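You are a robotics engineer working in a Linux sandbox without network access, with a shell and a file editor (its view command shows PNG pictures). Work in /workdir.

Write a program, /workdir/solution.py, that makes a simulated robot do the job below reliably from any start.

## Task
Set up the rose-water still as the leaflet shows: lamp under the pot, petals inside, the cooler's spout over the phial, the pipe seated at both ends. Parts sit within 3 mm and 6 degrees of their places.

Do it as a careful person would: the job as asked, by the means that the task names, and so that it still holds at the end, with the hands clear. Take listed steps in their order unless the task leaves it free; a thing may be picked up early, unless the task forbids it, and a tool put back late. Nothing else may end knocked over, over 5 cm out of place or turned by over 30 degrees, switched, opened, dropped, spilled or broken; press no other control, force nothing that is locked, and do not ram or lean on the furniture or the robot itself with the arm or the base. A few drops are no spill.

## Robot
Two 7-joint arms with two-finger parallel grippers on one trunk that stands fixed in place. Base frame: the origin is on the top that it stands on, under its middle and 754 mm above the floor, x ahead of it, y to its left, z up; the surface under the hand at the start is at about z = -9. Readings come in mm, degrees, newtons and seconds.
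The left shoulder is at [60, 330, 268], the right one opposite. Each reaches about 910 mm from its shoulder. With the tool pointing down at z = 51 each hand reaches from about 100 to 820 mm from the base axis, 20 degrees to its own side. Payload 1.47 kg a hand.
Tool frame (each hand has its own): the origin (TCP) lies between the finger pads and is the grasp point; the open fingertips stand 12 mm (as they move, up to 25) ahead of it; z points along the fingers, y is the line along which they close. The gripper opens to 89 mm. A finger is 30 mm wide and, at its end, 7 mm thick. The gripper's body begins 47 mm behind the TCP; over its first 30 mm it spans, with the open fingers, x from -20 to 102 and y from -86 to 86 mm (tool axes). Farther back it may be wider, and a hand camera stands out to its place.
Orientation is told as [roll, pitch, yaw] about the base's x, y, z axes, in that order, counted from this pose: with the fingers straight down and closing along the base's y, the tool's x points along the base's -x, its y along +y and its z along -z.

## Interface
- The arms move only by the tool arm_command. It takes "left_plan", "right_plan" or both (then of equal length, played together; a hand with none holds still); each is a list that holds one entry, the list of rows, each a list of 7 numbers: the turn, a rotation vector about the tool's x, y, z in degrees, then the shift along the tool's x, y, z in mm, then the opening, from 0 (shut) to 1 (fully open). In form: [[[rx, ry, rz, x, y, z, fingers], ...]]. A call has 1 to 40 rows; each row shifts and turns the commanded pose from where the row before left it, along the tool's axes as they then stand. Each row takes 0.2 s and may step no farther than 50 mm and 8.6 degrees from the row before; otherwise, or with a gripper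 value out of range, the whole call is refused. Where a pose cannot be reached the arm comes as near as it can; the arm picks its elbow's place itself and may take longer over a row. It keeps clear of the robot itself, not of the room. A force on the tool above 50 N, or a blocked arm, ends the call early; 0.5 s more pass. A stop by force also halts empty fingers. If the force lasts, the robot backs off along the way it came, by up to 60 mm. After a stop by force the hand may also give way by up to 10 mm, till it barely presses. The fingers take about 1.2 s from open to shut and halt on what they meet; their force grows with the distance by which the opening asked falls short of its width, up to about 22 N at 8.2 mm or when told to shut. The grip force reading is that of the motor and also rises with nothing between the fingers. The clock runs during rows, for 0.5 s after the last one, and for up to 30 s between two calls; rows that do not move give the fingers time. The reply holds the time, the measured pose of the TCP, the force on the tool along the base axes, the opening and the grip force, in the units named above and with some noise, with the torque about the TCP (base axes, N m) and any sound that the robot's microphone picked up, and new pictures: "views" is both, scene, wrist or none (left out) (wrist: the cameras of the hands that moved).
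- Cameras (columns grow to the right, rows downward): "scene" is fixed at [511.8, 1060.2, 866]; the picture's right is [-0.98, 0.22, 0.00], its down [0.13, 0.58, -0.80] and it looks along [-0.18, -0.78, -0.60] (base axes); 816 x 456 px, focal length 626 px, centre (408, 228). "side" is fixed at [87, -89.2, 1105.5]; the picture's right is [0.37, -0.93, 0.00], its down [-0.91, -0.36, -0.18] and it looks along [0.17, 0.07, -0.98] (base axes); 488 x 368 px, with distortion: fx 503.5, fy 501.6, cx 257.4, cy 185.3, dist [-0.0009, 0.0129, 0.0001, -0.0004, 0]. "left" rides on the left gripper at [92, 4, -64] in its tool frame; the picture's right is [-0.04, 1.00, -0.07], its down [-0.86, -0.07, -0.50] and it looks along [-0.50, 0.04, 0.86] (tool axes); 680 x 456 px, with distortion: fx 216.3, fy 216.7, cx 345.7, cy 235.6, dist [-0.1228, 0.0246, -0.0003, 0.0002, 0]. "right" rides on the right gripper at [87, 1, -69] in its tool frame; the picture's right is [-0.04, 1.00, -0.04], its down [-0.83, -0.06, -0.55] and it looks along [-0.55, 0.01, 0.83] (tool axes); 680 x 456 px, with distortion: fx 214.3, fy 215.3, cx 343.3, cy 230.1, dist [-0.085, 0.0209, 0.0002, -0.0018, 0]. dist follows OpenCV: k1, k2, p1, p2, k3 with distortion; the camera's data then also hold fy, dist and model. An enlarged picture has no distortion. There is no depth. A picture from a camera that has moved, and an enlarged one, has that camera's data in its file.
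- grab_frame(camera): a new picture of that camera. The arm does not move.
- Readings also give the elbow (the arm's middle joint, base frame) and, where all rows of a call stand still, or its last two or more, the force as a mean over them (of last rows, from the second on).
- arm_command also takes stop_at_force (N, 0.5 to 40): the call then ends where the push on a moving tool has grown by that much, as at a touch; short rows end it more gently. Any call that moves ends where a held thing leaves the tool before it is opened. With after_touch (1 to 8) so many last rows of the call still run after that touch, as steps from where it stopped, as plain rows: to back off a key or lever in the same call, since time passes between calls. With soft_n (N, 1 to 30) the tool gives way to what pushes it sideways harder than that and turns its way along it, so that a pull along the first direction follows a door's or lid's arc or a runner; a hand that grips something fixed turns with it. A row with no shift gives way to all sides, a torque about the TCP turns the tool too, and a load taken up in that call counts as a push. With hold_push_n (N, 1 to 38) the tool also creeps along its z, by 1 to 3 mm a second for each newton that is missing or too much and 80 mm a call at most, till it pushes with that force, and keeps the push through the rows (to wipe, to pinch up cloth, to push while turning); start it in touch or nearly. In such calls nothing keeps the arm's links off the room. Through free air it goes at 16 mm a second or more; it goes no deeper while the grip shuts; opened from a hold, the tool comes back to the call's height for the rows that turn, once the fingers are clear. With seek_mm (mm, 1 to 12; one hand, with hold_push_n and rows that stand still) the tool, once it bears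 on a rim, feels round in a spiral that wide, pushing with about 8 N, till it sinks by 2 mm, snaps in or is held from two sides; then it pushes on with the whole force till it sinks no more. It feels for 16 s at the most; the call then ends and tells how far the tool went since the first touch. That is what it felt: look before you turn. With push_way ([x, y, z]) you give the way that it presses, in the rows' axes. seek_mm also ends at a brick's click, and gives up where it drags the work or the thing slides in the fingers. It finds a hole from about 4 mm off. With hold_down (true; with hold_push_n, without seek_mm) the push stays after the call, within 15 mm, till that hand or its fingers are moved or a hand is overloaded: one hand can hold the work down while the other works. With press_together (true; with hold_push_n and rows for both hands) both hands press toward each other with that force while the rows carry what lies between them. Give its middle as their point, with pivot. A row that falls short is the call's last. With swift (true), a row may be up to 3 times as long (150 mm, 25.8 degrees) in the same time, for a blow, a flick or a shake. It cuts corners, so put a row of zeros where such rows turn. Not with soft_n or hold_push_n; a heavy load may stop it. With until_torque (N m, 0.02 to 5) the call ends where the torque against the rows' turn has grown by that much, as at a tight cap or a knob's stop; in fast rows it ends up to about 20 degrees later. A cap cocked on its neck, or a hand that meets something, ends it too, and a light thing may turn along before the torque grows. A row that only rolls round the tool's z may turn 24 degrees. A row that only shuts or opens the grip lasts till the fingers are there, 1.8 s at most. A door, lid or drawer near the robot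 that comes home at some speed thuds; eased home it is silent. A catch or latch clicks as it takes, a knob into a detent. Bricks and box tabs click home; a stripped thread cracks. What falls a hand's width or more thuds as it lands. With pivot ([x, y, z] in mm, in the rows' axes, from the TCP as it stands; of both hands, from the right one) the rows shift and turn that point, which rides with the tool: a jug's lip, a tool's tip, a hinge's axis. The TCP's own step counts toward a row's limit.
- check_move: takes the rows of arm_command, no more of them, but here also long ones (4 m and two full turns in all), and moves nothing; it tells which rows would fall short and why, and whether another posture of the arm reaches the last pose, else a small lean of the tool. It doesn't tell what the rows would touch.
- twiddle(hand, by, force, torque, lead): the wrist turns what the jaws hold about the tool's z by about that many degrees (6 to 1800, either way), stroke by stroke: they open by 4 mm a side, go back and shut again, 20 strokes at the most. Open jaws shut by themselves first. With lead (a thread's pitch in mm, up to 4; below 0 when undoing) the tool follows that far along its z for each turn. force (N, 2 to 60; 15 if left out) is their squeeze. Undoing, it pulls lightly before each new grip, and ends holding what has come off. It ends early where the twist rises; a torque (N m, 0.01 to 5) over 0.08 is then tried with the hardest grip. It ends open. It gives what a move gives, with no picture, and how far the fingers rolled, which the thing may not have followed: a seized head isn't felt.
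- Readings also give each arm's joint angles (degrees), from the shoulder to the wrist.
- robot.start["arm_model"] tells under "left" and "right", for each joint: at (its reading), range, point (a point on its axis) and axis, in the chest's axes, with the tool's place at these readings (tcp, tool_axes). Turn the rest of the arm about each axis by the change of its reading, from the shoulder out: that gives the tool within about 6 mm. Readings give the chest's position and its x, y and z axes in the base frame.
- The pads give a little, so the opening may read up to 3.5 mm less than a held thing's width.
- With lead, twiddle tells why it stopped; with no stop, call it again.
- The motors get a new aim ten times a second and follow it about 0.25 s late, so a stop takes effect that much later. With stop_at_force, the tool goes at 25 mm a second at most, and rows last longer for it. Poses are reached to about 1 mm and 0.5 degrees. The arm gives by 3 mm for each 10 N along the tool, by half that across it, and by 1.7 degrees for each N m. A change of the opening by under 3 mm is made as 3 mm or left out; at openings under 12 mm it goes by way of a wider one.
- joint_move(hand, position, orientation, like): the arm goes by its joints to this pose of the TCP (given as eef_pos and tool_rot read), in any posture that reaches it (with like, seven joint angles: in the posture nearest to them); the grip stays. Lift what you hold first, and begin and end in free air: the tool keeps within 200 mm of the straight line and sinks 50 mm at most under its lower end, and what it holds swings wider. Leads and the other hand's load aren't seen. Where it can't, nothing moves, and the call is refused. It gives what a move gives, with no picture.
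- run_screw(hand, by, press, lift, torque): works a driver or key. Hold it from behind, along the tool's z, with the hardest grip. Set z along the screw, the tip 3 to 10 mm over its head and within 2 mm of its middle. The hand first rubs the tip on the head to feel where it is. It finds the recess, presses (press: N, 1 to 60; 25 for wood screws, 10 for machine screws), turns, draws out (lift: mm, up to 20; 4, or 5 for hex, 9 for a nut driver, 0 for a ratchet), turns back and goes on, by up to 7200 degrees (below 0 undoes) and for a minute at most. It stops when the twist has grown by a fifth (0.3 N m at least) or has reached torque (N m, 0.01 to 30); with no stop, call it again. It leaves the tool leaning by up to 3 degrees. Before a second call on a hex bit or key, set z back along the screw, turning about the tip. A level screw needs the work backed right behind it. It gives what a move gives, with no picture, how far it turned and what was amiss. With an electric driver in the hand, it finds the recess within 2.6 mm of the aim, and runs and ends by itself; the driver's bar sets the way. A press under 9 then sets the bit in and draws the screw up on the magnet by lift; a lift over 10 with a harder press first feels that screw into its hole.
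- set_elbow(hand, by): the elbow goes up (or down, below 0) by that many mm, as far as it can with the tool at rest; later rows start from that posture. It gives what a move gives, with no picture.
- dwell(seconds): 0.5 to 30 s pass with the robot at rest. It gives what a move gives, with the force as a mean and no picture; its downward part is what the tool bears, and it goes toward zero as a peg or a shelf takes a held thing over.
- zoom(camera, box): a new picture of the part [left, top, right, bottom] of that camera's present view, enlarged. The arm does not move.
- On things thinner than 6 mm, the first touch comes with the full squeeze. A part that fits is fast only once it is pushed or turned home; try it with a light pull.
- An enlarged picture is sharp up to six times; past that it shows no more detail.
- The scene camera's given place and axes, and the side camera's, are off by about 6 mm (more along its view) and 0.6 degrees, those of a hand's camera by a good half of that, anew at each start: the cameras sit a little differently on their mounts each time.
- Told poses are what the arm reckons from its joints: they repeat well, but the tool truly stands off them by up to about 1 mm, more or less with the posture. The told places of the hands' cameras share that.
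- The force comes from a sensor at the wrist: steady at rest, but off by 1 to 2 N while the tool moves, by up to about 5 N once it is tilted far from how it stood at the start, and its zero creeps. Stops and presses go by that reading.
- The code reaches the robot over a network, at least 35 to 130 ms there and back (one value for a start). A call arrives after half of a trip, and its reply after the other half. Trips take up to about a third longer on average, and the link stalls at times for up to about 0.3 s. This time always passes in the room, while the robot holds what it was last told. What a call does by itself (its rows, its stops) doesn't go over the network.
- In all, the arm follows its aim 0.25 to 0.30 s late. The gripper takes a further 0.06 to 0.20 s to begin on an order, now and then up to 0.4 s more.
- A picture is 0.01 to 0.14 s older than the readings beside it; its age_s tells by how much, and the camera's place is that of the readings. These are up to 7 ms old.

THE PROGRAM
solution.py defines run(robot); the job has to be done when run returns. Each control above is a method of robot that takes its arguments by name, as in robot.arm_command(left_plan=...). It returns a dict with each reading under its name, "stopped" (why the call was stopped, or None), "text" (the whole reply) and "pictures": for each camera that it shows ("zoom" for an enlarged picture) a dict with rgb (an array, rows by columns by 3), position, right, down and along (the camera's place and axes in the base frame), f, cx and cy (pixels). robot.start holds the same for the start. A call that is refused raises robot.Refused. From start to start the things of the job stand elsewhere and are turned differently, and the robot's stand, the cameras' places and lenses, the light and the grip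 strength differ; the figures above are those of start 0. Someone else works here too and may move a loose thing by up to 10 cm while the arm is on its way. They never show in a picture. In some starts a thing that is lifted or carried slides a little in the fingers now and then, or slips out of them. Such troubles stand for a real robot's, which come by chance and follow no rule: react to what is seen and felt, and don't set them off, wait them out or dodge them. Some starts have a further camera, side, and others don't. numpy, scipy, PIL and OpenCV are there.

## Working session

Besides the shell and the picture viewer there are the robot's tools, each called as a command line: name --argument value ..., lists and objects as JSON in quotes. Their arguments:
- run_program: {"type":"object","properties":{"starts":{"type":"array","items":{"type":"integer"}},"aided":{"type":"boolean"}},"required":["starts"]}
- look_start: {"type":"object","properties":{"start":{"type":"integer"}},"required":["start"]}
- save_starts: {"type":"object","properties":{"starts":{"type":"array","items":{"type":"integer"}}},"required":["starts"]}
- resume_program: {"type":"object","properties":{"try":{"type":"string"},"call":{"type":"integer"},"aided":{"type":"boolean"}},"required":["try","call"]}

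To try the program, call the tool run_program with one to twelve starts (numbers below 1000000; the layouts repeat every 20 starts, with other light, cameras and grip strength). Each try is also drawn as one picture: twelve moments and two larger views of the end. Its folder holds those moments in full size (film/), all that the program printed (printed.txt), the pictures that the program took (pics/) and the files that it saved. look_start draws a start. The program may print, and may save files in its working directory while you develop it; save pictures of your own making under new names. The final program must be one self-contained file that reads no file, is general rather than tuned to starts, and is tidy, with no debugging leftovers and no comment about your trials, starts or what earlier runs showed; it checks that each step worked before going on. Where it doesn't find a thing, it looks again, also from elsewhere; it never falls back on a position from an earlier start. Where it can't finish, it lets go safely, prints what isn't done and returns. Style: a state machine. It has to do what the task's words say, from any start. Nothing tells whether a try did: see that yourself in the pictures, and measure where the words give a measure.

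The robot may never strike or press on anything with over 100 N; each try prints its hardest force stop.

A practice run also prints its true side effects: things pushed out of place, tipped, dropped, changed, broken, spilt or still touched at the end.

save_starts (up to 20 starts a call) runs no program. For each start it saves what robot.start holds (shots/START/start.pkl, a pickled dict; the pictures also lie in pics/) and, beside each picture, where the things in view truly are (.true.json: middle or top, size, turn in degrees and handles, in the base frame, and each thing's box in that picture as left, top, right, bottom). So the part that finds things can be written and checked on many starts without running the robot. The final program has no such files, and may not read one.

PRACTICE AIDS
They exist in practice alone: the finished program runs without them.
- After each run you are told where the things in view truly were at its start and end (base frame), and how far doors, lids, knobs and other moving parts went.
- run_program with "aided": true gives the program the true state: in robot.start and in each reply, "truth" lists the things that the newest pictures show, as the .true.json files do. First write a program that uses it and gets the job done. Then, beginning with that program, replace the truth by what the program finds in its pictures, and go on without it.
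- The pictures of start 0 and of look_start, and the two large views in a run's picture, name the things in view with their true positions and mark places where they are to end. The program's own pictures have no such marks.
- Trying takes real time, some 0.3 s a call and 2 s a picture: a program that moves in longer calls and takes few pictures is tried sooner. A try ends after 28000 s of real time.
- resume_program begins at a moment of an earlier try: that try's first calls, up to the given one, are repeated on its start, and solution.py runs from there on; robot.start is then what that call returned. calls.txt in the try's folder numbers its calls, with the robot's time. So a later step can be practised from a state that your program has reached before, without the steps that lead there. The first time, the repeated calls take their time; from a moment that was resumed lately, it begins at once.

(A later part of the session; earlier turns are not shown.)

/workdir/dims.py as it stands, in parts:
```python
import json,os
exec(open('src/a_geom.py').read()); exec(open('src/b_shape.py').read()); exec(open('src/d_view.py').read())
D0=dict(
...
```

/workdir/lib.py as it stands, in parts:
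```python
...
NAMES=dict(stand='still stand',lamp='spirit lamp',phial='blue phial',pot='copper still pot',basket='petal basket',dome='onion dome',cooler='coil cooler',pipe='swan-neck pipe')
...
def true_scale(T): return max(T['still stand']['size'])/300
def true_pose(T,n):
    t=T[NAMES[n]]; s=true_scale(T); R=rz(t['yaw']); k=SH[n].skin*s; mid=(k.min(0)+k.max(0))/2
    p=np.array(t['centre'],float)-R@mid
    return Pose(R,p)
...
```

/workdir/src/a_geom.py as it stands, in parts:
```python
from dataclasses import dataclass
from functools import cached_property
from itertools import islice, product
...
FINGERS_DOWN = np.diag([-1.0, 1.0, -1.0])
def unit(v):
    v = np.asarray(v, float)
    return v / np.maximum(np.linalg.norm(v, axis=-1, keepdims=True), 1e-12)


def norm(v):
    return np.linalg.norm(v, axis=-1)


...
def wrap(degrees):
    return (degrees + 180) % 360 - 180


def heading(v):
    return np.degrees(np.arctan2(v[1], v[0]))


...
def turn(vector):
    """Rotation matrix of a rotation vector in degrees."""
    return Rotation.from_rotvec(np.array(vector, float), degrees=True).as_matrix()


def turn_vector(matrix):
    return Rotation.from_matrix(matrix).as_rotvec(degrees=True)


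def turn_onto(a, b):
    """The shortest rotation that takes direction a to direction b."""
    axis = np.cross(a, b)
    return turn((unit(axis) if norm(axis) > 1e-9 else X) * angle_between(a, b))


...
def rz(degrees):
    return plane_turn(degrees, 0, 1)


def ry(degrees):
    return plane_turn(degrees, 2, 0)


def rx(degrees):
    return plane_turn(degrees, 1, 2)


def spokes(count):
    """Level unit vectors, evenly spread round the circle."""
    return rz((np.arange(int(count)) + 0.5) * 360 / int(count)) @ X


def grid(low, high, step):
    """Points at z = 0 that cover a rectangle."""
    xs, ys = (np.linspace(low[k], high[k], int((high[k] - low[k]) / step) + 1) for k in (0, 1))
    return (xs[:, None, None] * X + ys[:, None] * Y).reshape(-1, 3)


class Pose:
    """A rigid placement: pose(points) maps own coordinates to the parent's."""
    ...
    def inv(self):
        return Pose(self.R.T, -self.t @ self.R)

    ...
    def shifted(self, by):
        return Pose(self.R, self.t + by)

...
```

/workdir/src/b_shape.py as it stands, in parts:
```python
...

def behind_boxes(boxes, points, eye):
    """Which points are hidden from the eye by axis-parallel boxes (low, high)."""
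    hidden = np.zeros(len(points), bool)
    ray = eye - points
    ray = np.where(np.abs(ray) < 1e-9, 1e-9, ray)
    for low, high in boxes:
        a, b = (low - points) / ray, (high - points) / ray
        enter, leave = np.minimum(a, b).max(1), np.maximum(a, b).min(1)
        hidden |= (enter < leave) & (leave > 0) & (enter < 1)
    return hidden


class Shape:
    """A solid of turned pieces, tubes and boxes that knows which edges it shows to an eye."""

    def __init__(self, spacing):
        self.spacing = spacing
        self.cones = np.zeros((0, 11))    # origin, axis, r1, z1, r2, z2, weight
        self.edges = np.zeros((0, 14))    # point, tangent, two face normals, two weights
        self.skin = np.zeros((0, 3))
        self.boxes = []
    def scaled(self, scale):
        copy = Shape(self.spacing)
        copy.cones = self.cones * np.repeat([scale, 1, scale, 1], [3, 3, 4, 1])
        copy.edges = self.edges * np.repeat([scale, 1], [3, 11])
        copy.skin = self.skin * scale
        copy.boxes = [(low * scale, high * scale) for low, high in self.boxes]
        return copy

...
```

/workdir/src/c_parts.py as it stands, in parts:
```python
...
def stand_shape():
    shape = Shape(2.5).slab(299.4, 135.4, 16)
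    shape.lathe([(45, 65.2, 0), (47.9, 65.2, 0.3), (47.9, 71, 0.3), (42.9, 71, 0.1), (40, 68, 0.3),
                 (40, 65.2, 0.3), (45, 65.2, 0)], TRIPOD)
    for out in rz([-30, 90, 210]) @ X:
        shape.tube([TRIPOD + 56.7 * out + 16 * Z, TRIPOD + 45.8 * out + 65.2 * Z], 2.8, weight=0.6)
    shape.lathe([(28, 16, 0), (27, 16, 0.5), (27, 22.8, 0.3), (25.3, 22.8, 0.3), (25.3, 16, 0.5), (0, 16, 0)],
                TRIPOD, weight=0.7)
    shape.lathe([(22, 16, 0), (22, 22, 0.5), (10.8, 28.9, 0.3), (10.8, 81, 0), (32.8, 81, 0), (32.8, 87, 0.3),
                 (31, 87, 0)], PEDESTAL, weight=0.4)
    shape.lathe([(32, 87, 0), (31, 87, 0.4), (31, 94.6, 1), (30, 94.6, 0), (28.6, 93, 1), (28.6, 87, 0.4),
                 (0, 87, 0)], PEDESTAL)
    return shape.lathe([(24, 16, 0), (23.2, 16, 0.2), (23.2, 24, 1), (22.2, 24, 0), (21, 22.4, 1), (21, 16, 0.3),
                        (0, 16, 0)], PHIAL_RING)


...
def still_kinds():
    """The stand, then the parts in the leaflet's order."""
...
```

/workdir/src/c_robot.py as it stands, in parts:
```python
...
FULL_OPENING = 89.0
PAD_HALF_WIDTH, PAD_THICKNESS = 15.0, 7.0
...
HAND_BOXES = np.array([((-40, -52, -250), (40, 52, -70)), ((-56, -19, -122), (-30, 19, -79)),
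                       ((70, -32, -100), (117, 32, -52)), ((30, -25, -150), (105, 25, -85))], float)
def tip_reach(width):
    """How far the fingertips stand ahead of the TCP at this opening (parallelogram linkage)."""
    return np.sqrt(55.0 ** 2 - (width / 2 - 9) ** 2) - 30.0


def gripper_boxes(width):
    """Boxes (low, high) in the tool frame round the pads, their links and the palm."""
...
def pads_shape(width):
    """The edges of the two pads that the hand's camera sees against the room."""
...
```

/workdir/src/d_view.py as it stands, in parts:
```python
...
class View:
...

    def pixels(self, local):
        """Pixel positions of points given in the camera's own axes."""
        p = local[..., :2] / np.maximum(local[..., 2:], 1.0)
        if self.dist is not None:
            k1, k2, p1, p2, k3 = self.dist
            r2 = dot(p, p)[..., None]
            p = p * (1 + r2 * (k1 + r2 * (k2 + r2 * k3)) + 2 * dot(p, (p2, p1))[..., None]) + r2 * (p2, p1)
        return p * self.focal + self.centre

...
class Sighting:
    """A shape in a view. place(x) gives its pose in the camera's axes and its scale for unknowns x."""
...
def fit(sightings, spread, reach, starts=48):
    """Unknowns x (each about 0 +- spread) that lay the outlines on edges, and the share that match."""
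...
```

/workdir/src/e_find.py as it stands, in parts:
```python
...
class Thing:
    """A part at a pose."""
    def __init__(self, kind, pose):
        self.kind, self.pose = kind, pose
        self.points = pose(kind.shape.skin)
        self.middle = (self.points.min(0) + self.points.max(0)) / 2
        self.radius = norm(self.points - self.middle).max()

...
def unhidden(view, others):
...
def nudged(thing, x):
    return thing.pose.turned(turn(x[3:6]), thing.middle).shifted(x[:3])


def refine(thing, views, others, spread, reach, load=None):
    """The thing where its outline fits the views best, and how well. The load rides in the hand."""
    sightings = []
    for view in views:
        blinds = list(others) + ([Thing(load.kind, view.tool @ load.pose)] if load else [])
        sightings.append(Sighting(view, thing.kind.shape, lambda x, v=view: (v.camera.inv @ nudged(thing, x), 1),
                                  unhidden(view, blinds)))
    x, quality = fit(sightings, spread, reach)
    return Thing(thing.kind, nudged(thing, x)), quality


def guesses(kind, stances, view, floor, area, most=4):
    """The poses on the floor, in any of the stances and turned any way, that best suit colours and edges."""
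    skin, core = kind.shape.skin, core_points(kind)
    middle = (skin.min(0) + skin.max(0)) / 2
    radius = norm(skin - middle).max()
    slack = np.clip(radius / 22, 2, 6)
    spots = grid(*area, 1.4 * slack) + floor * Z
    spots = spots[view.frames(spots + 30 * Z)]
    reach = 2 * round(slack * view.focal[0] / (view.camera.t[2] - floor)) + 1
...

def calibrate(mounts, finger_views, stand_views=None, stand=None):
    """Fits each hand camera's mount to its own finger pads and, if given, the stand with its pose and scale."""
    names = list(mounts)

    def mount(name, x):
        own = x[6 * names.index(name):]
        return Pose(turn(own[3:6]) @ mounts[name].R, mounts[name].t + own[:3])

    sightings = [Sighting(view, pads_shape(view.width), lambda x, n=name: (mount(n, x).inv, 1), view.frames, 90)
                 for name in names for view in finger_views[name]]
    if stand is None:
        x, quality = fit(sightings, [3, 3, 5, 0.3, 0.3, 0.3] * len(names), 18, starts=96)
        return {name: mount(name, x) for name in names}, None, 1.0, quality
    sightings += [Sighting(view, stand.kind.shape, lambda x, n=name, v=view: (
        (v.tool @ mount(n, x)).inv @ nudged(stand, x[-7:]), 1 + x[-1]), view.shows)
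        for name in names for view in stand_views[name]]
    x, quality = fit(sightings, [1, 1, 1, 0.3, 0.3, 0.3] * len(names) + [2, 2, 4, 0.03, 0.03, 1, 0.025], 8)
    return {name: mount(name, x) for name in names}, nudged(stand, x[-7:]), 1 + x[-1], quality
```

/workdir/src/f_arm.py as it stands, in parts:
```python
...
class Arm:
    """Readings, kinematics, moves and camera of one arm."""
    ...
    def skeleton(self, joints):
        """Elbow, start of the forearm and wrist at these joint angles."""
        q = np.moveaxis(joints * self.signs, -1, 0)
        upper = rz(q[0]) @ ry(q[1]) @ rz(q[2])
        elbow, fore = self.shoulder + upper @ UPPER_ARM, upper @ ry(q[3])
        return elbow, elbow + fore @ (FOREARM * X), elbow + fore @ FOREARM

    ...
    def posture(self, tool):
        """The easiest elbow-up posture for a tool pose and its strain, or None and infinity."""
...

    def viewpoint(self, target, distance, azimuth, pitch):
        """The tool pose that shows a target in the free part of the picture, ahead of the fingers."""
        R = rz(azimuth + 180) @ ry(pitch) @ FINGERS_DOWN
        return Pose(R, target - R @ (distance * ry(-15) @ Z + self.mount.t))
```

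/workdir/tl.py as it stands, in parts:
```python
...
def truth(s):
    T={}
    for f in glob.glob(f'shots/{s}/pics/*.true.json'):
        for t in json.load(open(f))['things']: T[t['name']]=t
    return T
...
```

View /workdir/w/m.png

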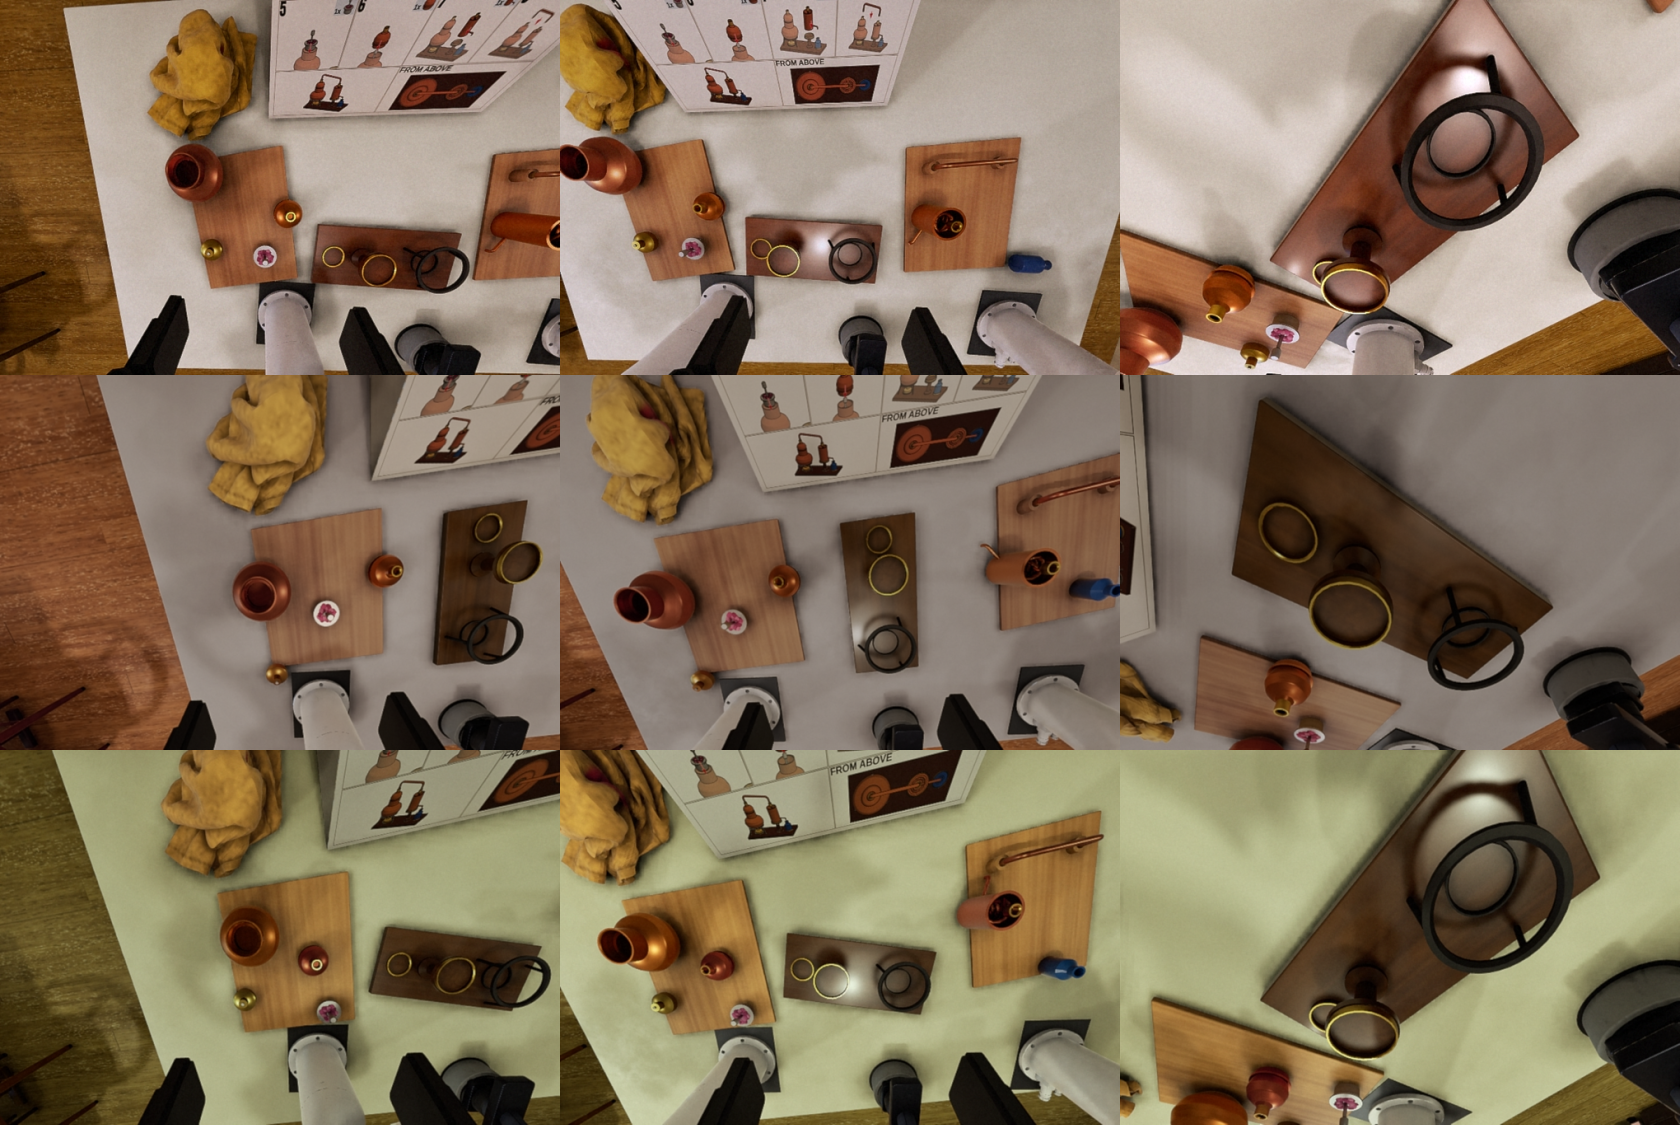

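```bash
cd /workdir && python3 - <<'E'
s=open('src/b_shape.py').read()
a=s.index('def behind_boxes'); b=s.index('class Shape')
s=s[:a]+'''def box_crossings(boxes, points, ray):
    """Box by box (low, high): how many ray lengths from each point its line enters and leaves."""
    ray = np.where(np.abs(ray) < 1e-9, 1e-9, ray)
    for low, high in boxes:
        a, b = ((low - points) / ray).T, ((high - points) / ray).T
        yield reduce(np.maximum, np.minimum(a, b)), reduce(np.minimum, np.maximum(a, b))


def behind_boxes(boxes, points, eye):
    hidden = np.zeros(len(points), bool)
    for enter, leave in box_crossings(boxes, points, eye - points):
        hidden |= (enter < leave) & (leave > 0) & (enter < 1)
    return hidden


def headroom(boxes, pose, points, margin, up=Z):
    """How far the boxes, grown by the margin, stand above the points (below 0: how far too low)."""
    crossings = box_crossings(boxes + [[-margin], [margin]], pose.inv(points), up @ pose.R)
    return min(enter[enter < leave].min(initial=np.inf) for enter, leave in crossings)


def lowest(boxes, pose):
    return pose.t[2] + (boxes * pose.R[2]).min(1).sum(1).min()


'''+s[b:]
open('src/b_shape.py','w').write(s)
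s=open('src/a_geom.py').read()
s=s.replace("from dataclasses import dataclass\nfrom functools import cached_property","from copy import copy\nfrom dataclasses import dataclass\nfrom enum import Enum, auto\nfrom functools import cached_property, reduce")
open('src/a_geom.py','w').write(s)
s=open('src/b_shape.py').read()
s=s.replace("        copy = Shape","        shape = Shape").replace("copy.cones","shape.cones").replace("copy.edges","shape.edges").replace("copy.skin","shape.skin").replace("copy.boxes","shape.boxes").replace("return copy","return shape")
open('src/b_shape.py','w').write(s)
s=open('src/d_view.py').read()
s=s.replace('''    def pixels(self''','''    def in_hand(self):
        """The same view with the tool's frame for its world."""
        view = copy(self)
        view.camera, view.tool = self.tool.inv @ self.camera, Pose()
        return view

    def pixels(self''')
open('src/d_view.py','w').write(s)
s=open('src/e_find.py').read()
a=s.index('def refine'); b=s.index('def guesses')
s=s[:a]+'''def match(thing, views, others, spread, reach, load=None):
    """The shift, turn and growth that fit a thing to the views, as the last view has it, and the quality.

    Each earlier view may be off by as much as the arm's reckoning drifts on the way from there.
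    """
    def sighting(k, view):
        def place(x):
            drift = x[7 + 3 * k:10 + 3 * k] if view is not views[-1] else 0
            return view.camera.shifted(drift).inv @ nudged(thing, x), 1 + x[6]

        blinds = list(others) + ([Thing(load.kind, view.tool @ load.pose)] if load else [])
        return Sighting(view, thing.kind.shape, place, unhidden(view, blinds))

    ways = [views[-1].tool.inv @ view.tool for view in views[:-1]]
    drifts = [min(0.8, 0.002 * norm(way.t) + 0.008 * norm(turn_vector(way.R))) for way in ways]
    spread = np.r_[spread, np.zeros(7 - len(spread)), np.repeat(drifts, 3)]
    return fit([sighting(k, view) for k, view in enumerate(views)], spread, reach)


def refine(thing, views, others, spread, reach, load=None):
    x, quality = match(thing, views, others, spread, reach, load)
    return Thing(thing.kind, nudged(thing, x)), quality


'''+s[b:]
s=s[:s.index('def calibrate')]+'''def fit_mount(mount, views):
    """The hand camera's true mount, from where it sees its own finger pads, and the quality."""
    def moved(x):
        return Pose(turn(x[3:]) @ mount.R, mount.t + x[:3])

    sightings = [Sighting(view, pads_shape(view.width), lambda x: (moved(x).inv, 1), view.frames) for view in views]
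    x, quality = fit(sightings, (3, 3, 5, 0.3, 0.3, 0.3), 18, starts=96)
    return moved(x), quality
'''
open('src/e_find.py','w').write(s)
s=open('src/f_arm.py').read()
s=s[:s.index('    def viewpoint')]+'''    def viewpoint(self, target, offset, height):
        """The tool pose at that height whose camera, offset sideways, has the target ahead of the fingers."""
        azimuth = heading(target + offset - self.shoulder)
        slant = np.degrees(np.arctan2(offset @ rz(azimuth) @ X, height + 85 - target[2]))
        R = rz(azimuth + 180) @ ry(15 - slant) @ FINGERS_DOWN
        return Pose(R, (target + offset - R @ self.mount.t) * (1, 1, 0) + height * Z)
'''
open('src/f_arm.py','w').write(s)
E
cat > src/g_plan.py <<'E'


# ---------------------------------------------------------------- planning

BOARD_THICKNESS = 8.0
CARRY_HEIGHT = 45.0       # of a load above the table, which clears the holders on the boards
GRASP_GAP, RELEASE_GAP = 8.0, 4.0
LEANS = (0, 10, 18, 26, 35, 45)


def hand_boxes(width):
    return np.concatenate([gripper_boxes(min(width, FULL_OPENING)), HAND_BOXES])


def way_out(tool):
    """The direction nearest to straight up in which the pads slide off what lies between them."""
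    closing = tool.R[:, 1]
    return unit(Z - closing[2] * closing) if abs(closing[2]) < 0.7 else -tool.R[:, 2]


def grasps(thing, lean):
    """Tool poses in the part's axes that clasp one of its grips at that lean, with the width and a cost."""
    kind, up = thing.kind, thing.pose.R[2]
    if kind.name == "pipe":
        turns = [rx(roll) @ rz(spin) for roll in (0, 90, -90) for spin in (0, 180)]
    else:
        turns = rz(heading(up) + np.arange(0, 360, 15))
    for (rank, (height, reach, width)), spun, sign in product(enumerate(kind.grips), turns, {lean, -lean}):
        R = spun @ ry(sign) @ FINGERS_DOWN
        if up @ R[:, 2] > -0.6 or abs(up @ R[:, 1]) > 0.35:
            continue
        across = np.linspace(-10, 10, 9)
        depth = np.full(len(across), 20.0)
        above_floor = thing.pose(height * Z)[2] - thing.points[:, 2].min() - 0.8
        for normal, room in ((R[2], reach), (up @ R, above_floor)):
            corner = PAD_HALF_WIDTH * abs(normal[0]) + across * normal[0] + (width / 2 + PAD_THICKNESS) * abs(normal[1])
            if normal[2] < -0.3:
                depth = np.minimum(depth, (room - corner) / -normal[2])
        hold = np.minimum(depth, PAD_HALF_WIDTH - np.abs(across))
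        best = np.argmax(hold - 0.1 * np.abs(across))
        if hold[best] > 2.5:
            contact = across[best] * X + (tip_reach(width) - depth[best]) * Z
            yield Pose(R, height * Z - R @ contact), width, 2 * rank + (lean / 12) ** 2 + 10 * abs(R[2, 1])


def tool_for(load, goal, near):
    """The tool pose that puts the load at the goal; a part whose spin is free keeps the tool near `near`."""
    if near is None:
        return goal @ load.inv
    R = turn_onto(near @ load.R[:, 2], goal.R[:, 2]) @ near
    return Pose(R, goal.t - R @ load.t)


def facing(tool):
    """The heading of the hand's camera side."""
    return heading(tool.R[:, 0] + np.cross(Z, tool.R[:, 1]))


class Room:
    """What a hand has to keep clear of, and the grasps, placings and routes that do so."""

    def __init__(self, things, arms, table):
        self.table = table
        self.things = np.vstack([thing.points for thing in things] + [table * Z])
        posts = [foot * (1, 1, 0) + 58 * spokes(30) + z * Z
                 for foot in [-10 * X] + [arm.shoulder for arm in arms] for z in (100, 220, 340)]
        beyond = grid((0, -700), (200, 700), 14)     # the leaflet leans back behind the parts
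        for y in np.unique(beyond[:, 1]):
            row = beyond[:, 1] == y
            front = self.things[np.abs(self.things[:, 1] - y) < 120, 0].max(initial=WORK_DEPTH)
            beyond[row] += front * X + (table + 1.4 * beyond[row, :1]) * Z
        self.points = np.vstack([self.things, beyond] + posts)
        self.travel_height = max(table + 250, self.things[:, 2].max() + 85)

    def near(self, tool):
        return self.points[norm((self.points - tool(-60 * Z))[:, :2]) < 220]

    def cost(self, arm, tool, width):
        """How awkward it is to stand at the pose and to leave it; infinite where it cannot be done."""
        up, boxes = way_out(tool), hand_boxes(width)
        joints, strain = arm.posture(tool)
        if joints is None or lowest(HAND_BOXES, tool) < self.table + BOARD_THICKNESS + 8:
            return np.inf
        points = self.near(tool)
        tightness = next((penalty for margin, penalty in ((9, 0), (5, 0.7), (2.5, 2.5), (1, 6))
                          if headroom(boxes, tool, points, margin, up) >= 0), np.inf)
        forearm = np.linspace(*arm.skeleton(joints)[1:], 8)
        if tightness == np.inf or norm(self.things[::4, None] - forearm).min() < 70:
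            return np.inf
        return tightness + max([strain] + [arm.posture(tool.shifted(rise * up))[1] for rise in (45, 90)])

    def placings(self, arm, load, width, goal, any_spin):
        """Costs and tool poses that put a load (its pose in the hand) at the goal, best first."""
        tool = goal @ load.inv
        spins = rz(np.arange(0, 360, 15)) @ tool.R if any_spin else [None]
        tools = [tool_for(load, goal, near) for near in spins]
        rated = [(self.cost(arm, tool, width + 2 * RELEASE_GAP), tool) for tool in tools]
        return sorted((pair for pair in rated if pair[0] < np.inf), key=lambda pair: pair[0])

    def picks(self, arms, thing, goal, any_spin):
        """Arms, grasps and widths by which a thing gets to its goal, best first."""
        found, at_goal = [], {}
        for lean, arm in product(LEANS, arms):
            if sum(cost < (lean / 12) ** 2 + 1 for cost, *_ in found) > 5:
                break
            for grasp, width, cost in grasps(thing, lean):
                tool, opening = thing.pose @ grasp, width + 2 * GRASP_GAP
                cost += self.cost(arm, tool, opening) + (norm(thing.middle - arm.shoulder) / 400) ** 2
                if cost == np.inf or headroom(hand_boxes(opening), tool, thing.points, 0.2, way_out(tool)) < 0:
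                    continue
                key = (arm, width, round(grasp.R[2, 0], 2), round(grasp.t[2]), 0 if any_spin else round(facing(grasp)))
                if key not in at_goal:
                    placings = self.placings(arm, grasp.inv, width, goal, any_spin)
                    at_goal[key] = placings[0][0] if placings else np.inf
                if at_goal[key] < np.inf:
                    found.append((cost + at_goal[key], arm, grasp, width))
        return sorted(found, key=lambda pick: pick[0])

    def routes(self, arm, load, goal):
        """Ways to carry a load round the shoulder to a tool pose, just high enough; the lowest first."""
        start, skin = arm.tool, load.kind.shape.skin
        load_box, boxes = np.array([[skin.min(0), skin.max(0)]]), hand_boxes(arm.width)
        (r0, a0), (r1, a1) = ((norm(d[:2]), heading(d)) for d in (start.t - arm.shoulder, goal.t - arm.shoulder))
        yaw = a1 - a0 + wrap(facing(goal) - a1) - wrap(facing(start) - a0)
        rest = turn_vector((rz(yaw) @ start.R).T @ goal.R)
        count = int(np.clip(max(norm(goal.t - start.t) / 22, abs(yaw) / 10, norm(rest) / 8), 3, 32))
        found = []
        for bulge in (0, 50, 110, -50):
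            shares = np.linspace(0, 1, count)
            radii = r0 + shares * (r1 - r0) + bulge * np.sqrt(np.abs(np.sin(np.pi * shares)))
            level = [Pose(rz(yaw * s) @ start.R @ turn(rest * s), arm.shoulder * (1, 1, 0) + rz(a0 + s * (a1 - a0)) @ X * r)
                     for s, r in zip(shares, radii)]
            need = np.array([-min(headroom(boxes, tool, self.near(tool), 14),
                                  headroom(load_box, tool @ load.pose, self.near(tool), 12),
                                  min(tool(load.points)[:, 2].min(), lowest(boxes, tool)) - self.table - CARRY_HEIGHT)
                             for tool in level])
            need = np.r_[start.t[2], need, goal.t[2]]
            need = np.max([need[:-2], need[1:-1], need[2:]], axis=0)
            heights = np.minimum(np.maximum.accumulate(need), np.maximum.accumulate(need[::-1])[::-1])
            route = [tool.shifted(z * Z) for tool, z in zip(level, heights)] + [goal]
            strain = max(min(arm.posture(tool)[1], 20) for tool in route)
            found.append((heights.mean() + 0.1 * abs(bulge) + 10 * strain, route))
        return [route for _, route in sorted(found, key=lambda pair: pair[0])]
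E
sed -i 's/^WORK_AREA = .*/WORK_DEPTH = 460.0        # the parts lie within this distance ahead\nWORK_AREA = np.array([[60.0, -680.0], [WORK_DEPTH + 120, 680.0]])/' src/e_find.py
cat >> lib.py <<'E'
class FakeRobot: pass
def true_world(s):
    from tl import truth,start
    T=truth(s)
    if len([n for n in NAMES if NAMES[n] in T])<8:
        T2=truth(s+20); T={**T2,**T}
    r=FakeRobot(); r.start=start(s); arms=[Arm(r,h) for h in('left','right')]
    K={k.name:k.scaled(true_scale(T)) for k in still_kinds()}
    return arms,K,{n:Thing(K[n],true_pose(T,n)) for n in NAMES if NAMES[n] in T},T
E
cat > w/tplan.py <<'E'
import sys; sys.path.insert(0,'.')
from lib import *
for s in map(int,sys.argv[1:]):
    arms,K,W,T=true_world(s); st=W['stand'].pose; o=f'{s:2d}'; t0=time.time()
    if s==6: W['phial']=Thing(K['phial'],Pose(rz(-90)@ry(90),(215,-335+31,st.t[2]+19.5)))
    for n in list(K)[1:]:
        goal=st@Pose(t=K[n].seat)
        if n in W:
            room=Room([t for m,t in W.items() if m!=n],arms,st.t[2])
            P=room.picks(arms,W[n],goal,K[n].round)
            if P: c,a,g,w=P[0]; o+=f' |{n} {a.name[0]} c{c:.1f} L{np.degrees(np.arcsin(g.R[2,0])):.0f}'+(f' w{w:.0f}' if len(K[n].grips)>1 else '')
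            else: o+=f' |{n} NONE r{min(norm((W[n].middle-a.shoulder)[:2]) for a in arms):.0f}'
        W[n]=Thing(K[n],goal)
    print(o,f'{time.time()-t0:.0f}s')
E
export OMP_NUM_THREADS=1; (python3 w/tplan.py 0 1 2 3 4 5 6 7 8 9 > w/o1 2>&1 &  python3 w/tplan.py 10 11 12 13 14 15 16 17 18 19 > w/o2 2>&1; wait); cat w/o1 w/o2
```

```text
 0 |lamp r c5.6 L10 |phial l c6.0 L-10 w38 |pot l c1.2 L0 |basket l c2.3 L-10 |dome l c1.1 L0 |cooler r c1.6 L0 w54 |pipe r c1.7 L0 11s
 1 |lamp l c3.0 L-10 |phial l c2.8 L0 w39 |pot l c2.2 L-10 |basket l c2.3 L-10 |dome l c1.0 L0 |cooler r c1.0 L0 w55 |pipe r c2.4 L0 7s
 2 |lamp l c7.3 L-18 |phial l c3.1 L0 w38 |pot l c0.9 L0 |basket l c3.5 L-18 |dome l c1.5 L-10 |cooler r c1.1 L0 w54 |pipe r c2.4 L-10 9s
 3 |lamp l c1.7 L0 |phial r c1.8 L0 w39 |pot l c1.2 L0 |basket l c2.1 L-10 |dome l c0.8 L0 |cooler r c1.8 L0 w56 |pipe r c2.5 L-10 8s
 4 |lamp l c2.2 L-10 |phial l c3.3 L0 w38 |pot l c1.5 L0 |basket l c2.3 L-10 |dome l c0.9 L0 |cooler r c1.7 L0 w54 |pipe r c2.6 L-10 8s
 5 |lamp l c5.2 L-10 |phial r c2.2 L0 w38 |pot l c1.3 L0 |basket l c3.3 L-10 |dome l c0.9 L0 |cooler r c1.5 L0 w54 |pipe r c1.7 L0 9s
 6 |lamp l c2.1 L-10 |phial NONE r155 |pot l c1.2 L0 |basket l c3.9 L-18 |dome l c1.2 L0 |cooler r c1.2 L0 w56 |pipe r c2.7 L-10 4s
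 7 |lamp l c1.6 L0 |phial l c2.9 L0 w37 |pot l c1.2 L0 |basket l c4.1 L-18 |dome l c1.4 L-10 |cooler r c1.9 L0 w53 |pipe r c1.5 L0 8s
 8 |lamp l c4.1 L-10 |phial r c4.1 L-10 w20 |pot l c0.8 L0 |basket l c3.0 L-10 |dome l c0.8 L0 |cooler r c1.2 L0 w55 |pipe r c1.3 L0 9s
 9 |lamp l c2.1 L-10 |phial r c1.0 L0 w38 |pot l c1.5 L0 |basket l c2.4 L-10 |dome l c1.0 L0 |cooler r c0.9 L0 w54 |pipe r c1.8 L0 4s
10 |lamp l c2.3 L-10 |phial l c3.4 L0 w37 |pot l c1.1 L0 |basket l c3.5 L-18 |dome l c0.9 L0 |cooler r c1.6 L0 w53 |pipe r c1.8 L0 11s
11 |lamp l c2.6 L-10 |phial r c3.0 L-10 w39 |pot l c1.1 L0 |basket l c3.5 L-18 |dome l c1.0 L0 |cooler r c1.6 L0 w55 |pipe r c1.9 L0 9s
12 |lamp r c4.0 L0 |phial r c2.7 L-10 w37 |pot l c0.9 L0 |basket l c2.1 L-10 |dome l c0.8 L0 |cooler r c0.8 L0 w53 |pipe r c1.7 L0 8s
13 |lamp r c5.8 L10 |phial r c1.7 L0 w38 |pot l c0.7 L0 |basket l c2.2 L-10 |dome l c0.8 L0 |cooler r c1.5 L0 w55 |pipe r c1.8 L0 10s
14 |lamp l c4.4 L-10 |phial r c2.6 L-10 w37 |pot l c0.8 L0 |basket r c4.6 L-10 |dome l c1.3 L-10 |cooler r c1.3 L0 w53 |pipe r c1.9 L0 9s
15 |lamp r c5.4 L-10 |phial r c6.1 L-18 w20 |pot l c1.0 L0 |basket l c2.8 L-10 |dome l c1.6 L0 |cooler r c1.3 L0 w54 |pipe r c2.8 L-10 9s
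16 |lamp l c8.3 L10 |phial r c2.6 L0 w39 |pot l c0.8 L0 |basket l c2.1 L-10 |dome l c0.9 L0 |cooler r c1.4 L0 w55 |pipe r c2.7 L0 8s
17 |lamp l c2.4 L0 |phial r c4.0 L-10 w21 |pot l c1.0 L0 |basket l c2.1 L-10 |dome l c0.9 L0 |cooler r c1.0 L0 w56 |pipe r c2.1 L0 6s
18 |lamp r c4.3 L-10 |phial r c6.0 L-26 w38 |pot l c1.1 L0 |basket l c2.3 L-10 |dome l c1.1 L0 |cooler r c1.3 L0 w55 |pipe r c1.7 L0 9s
19 |lamp r c3.9 L0 |phial l c4.2 L0 w39 |pot l c0.9 L0 |basket r c3.9 L10 |dome l c0.8 L0 |cooler r c1.5 L-10 w55 |pipe r c1.5 L0 10s
```

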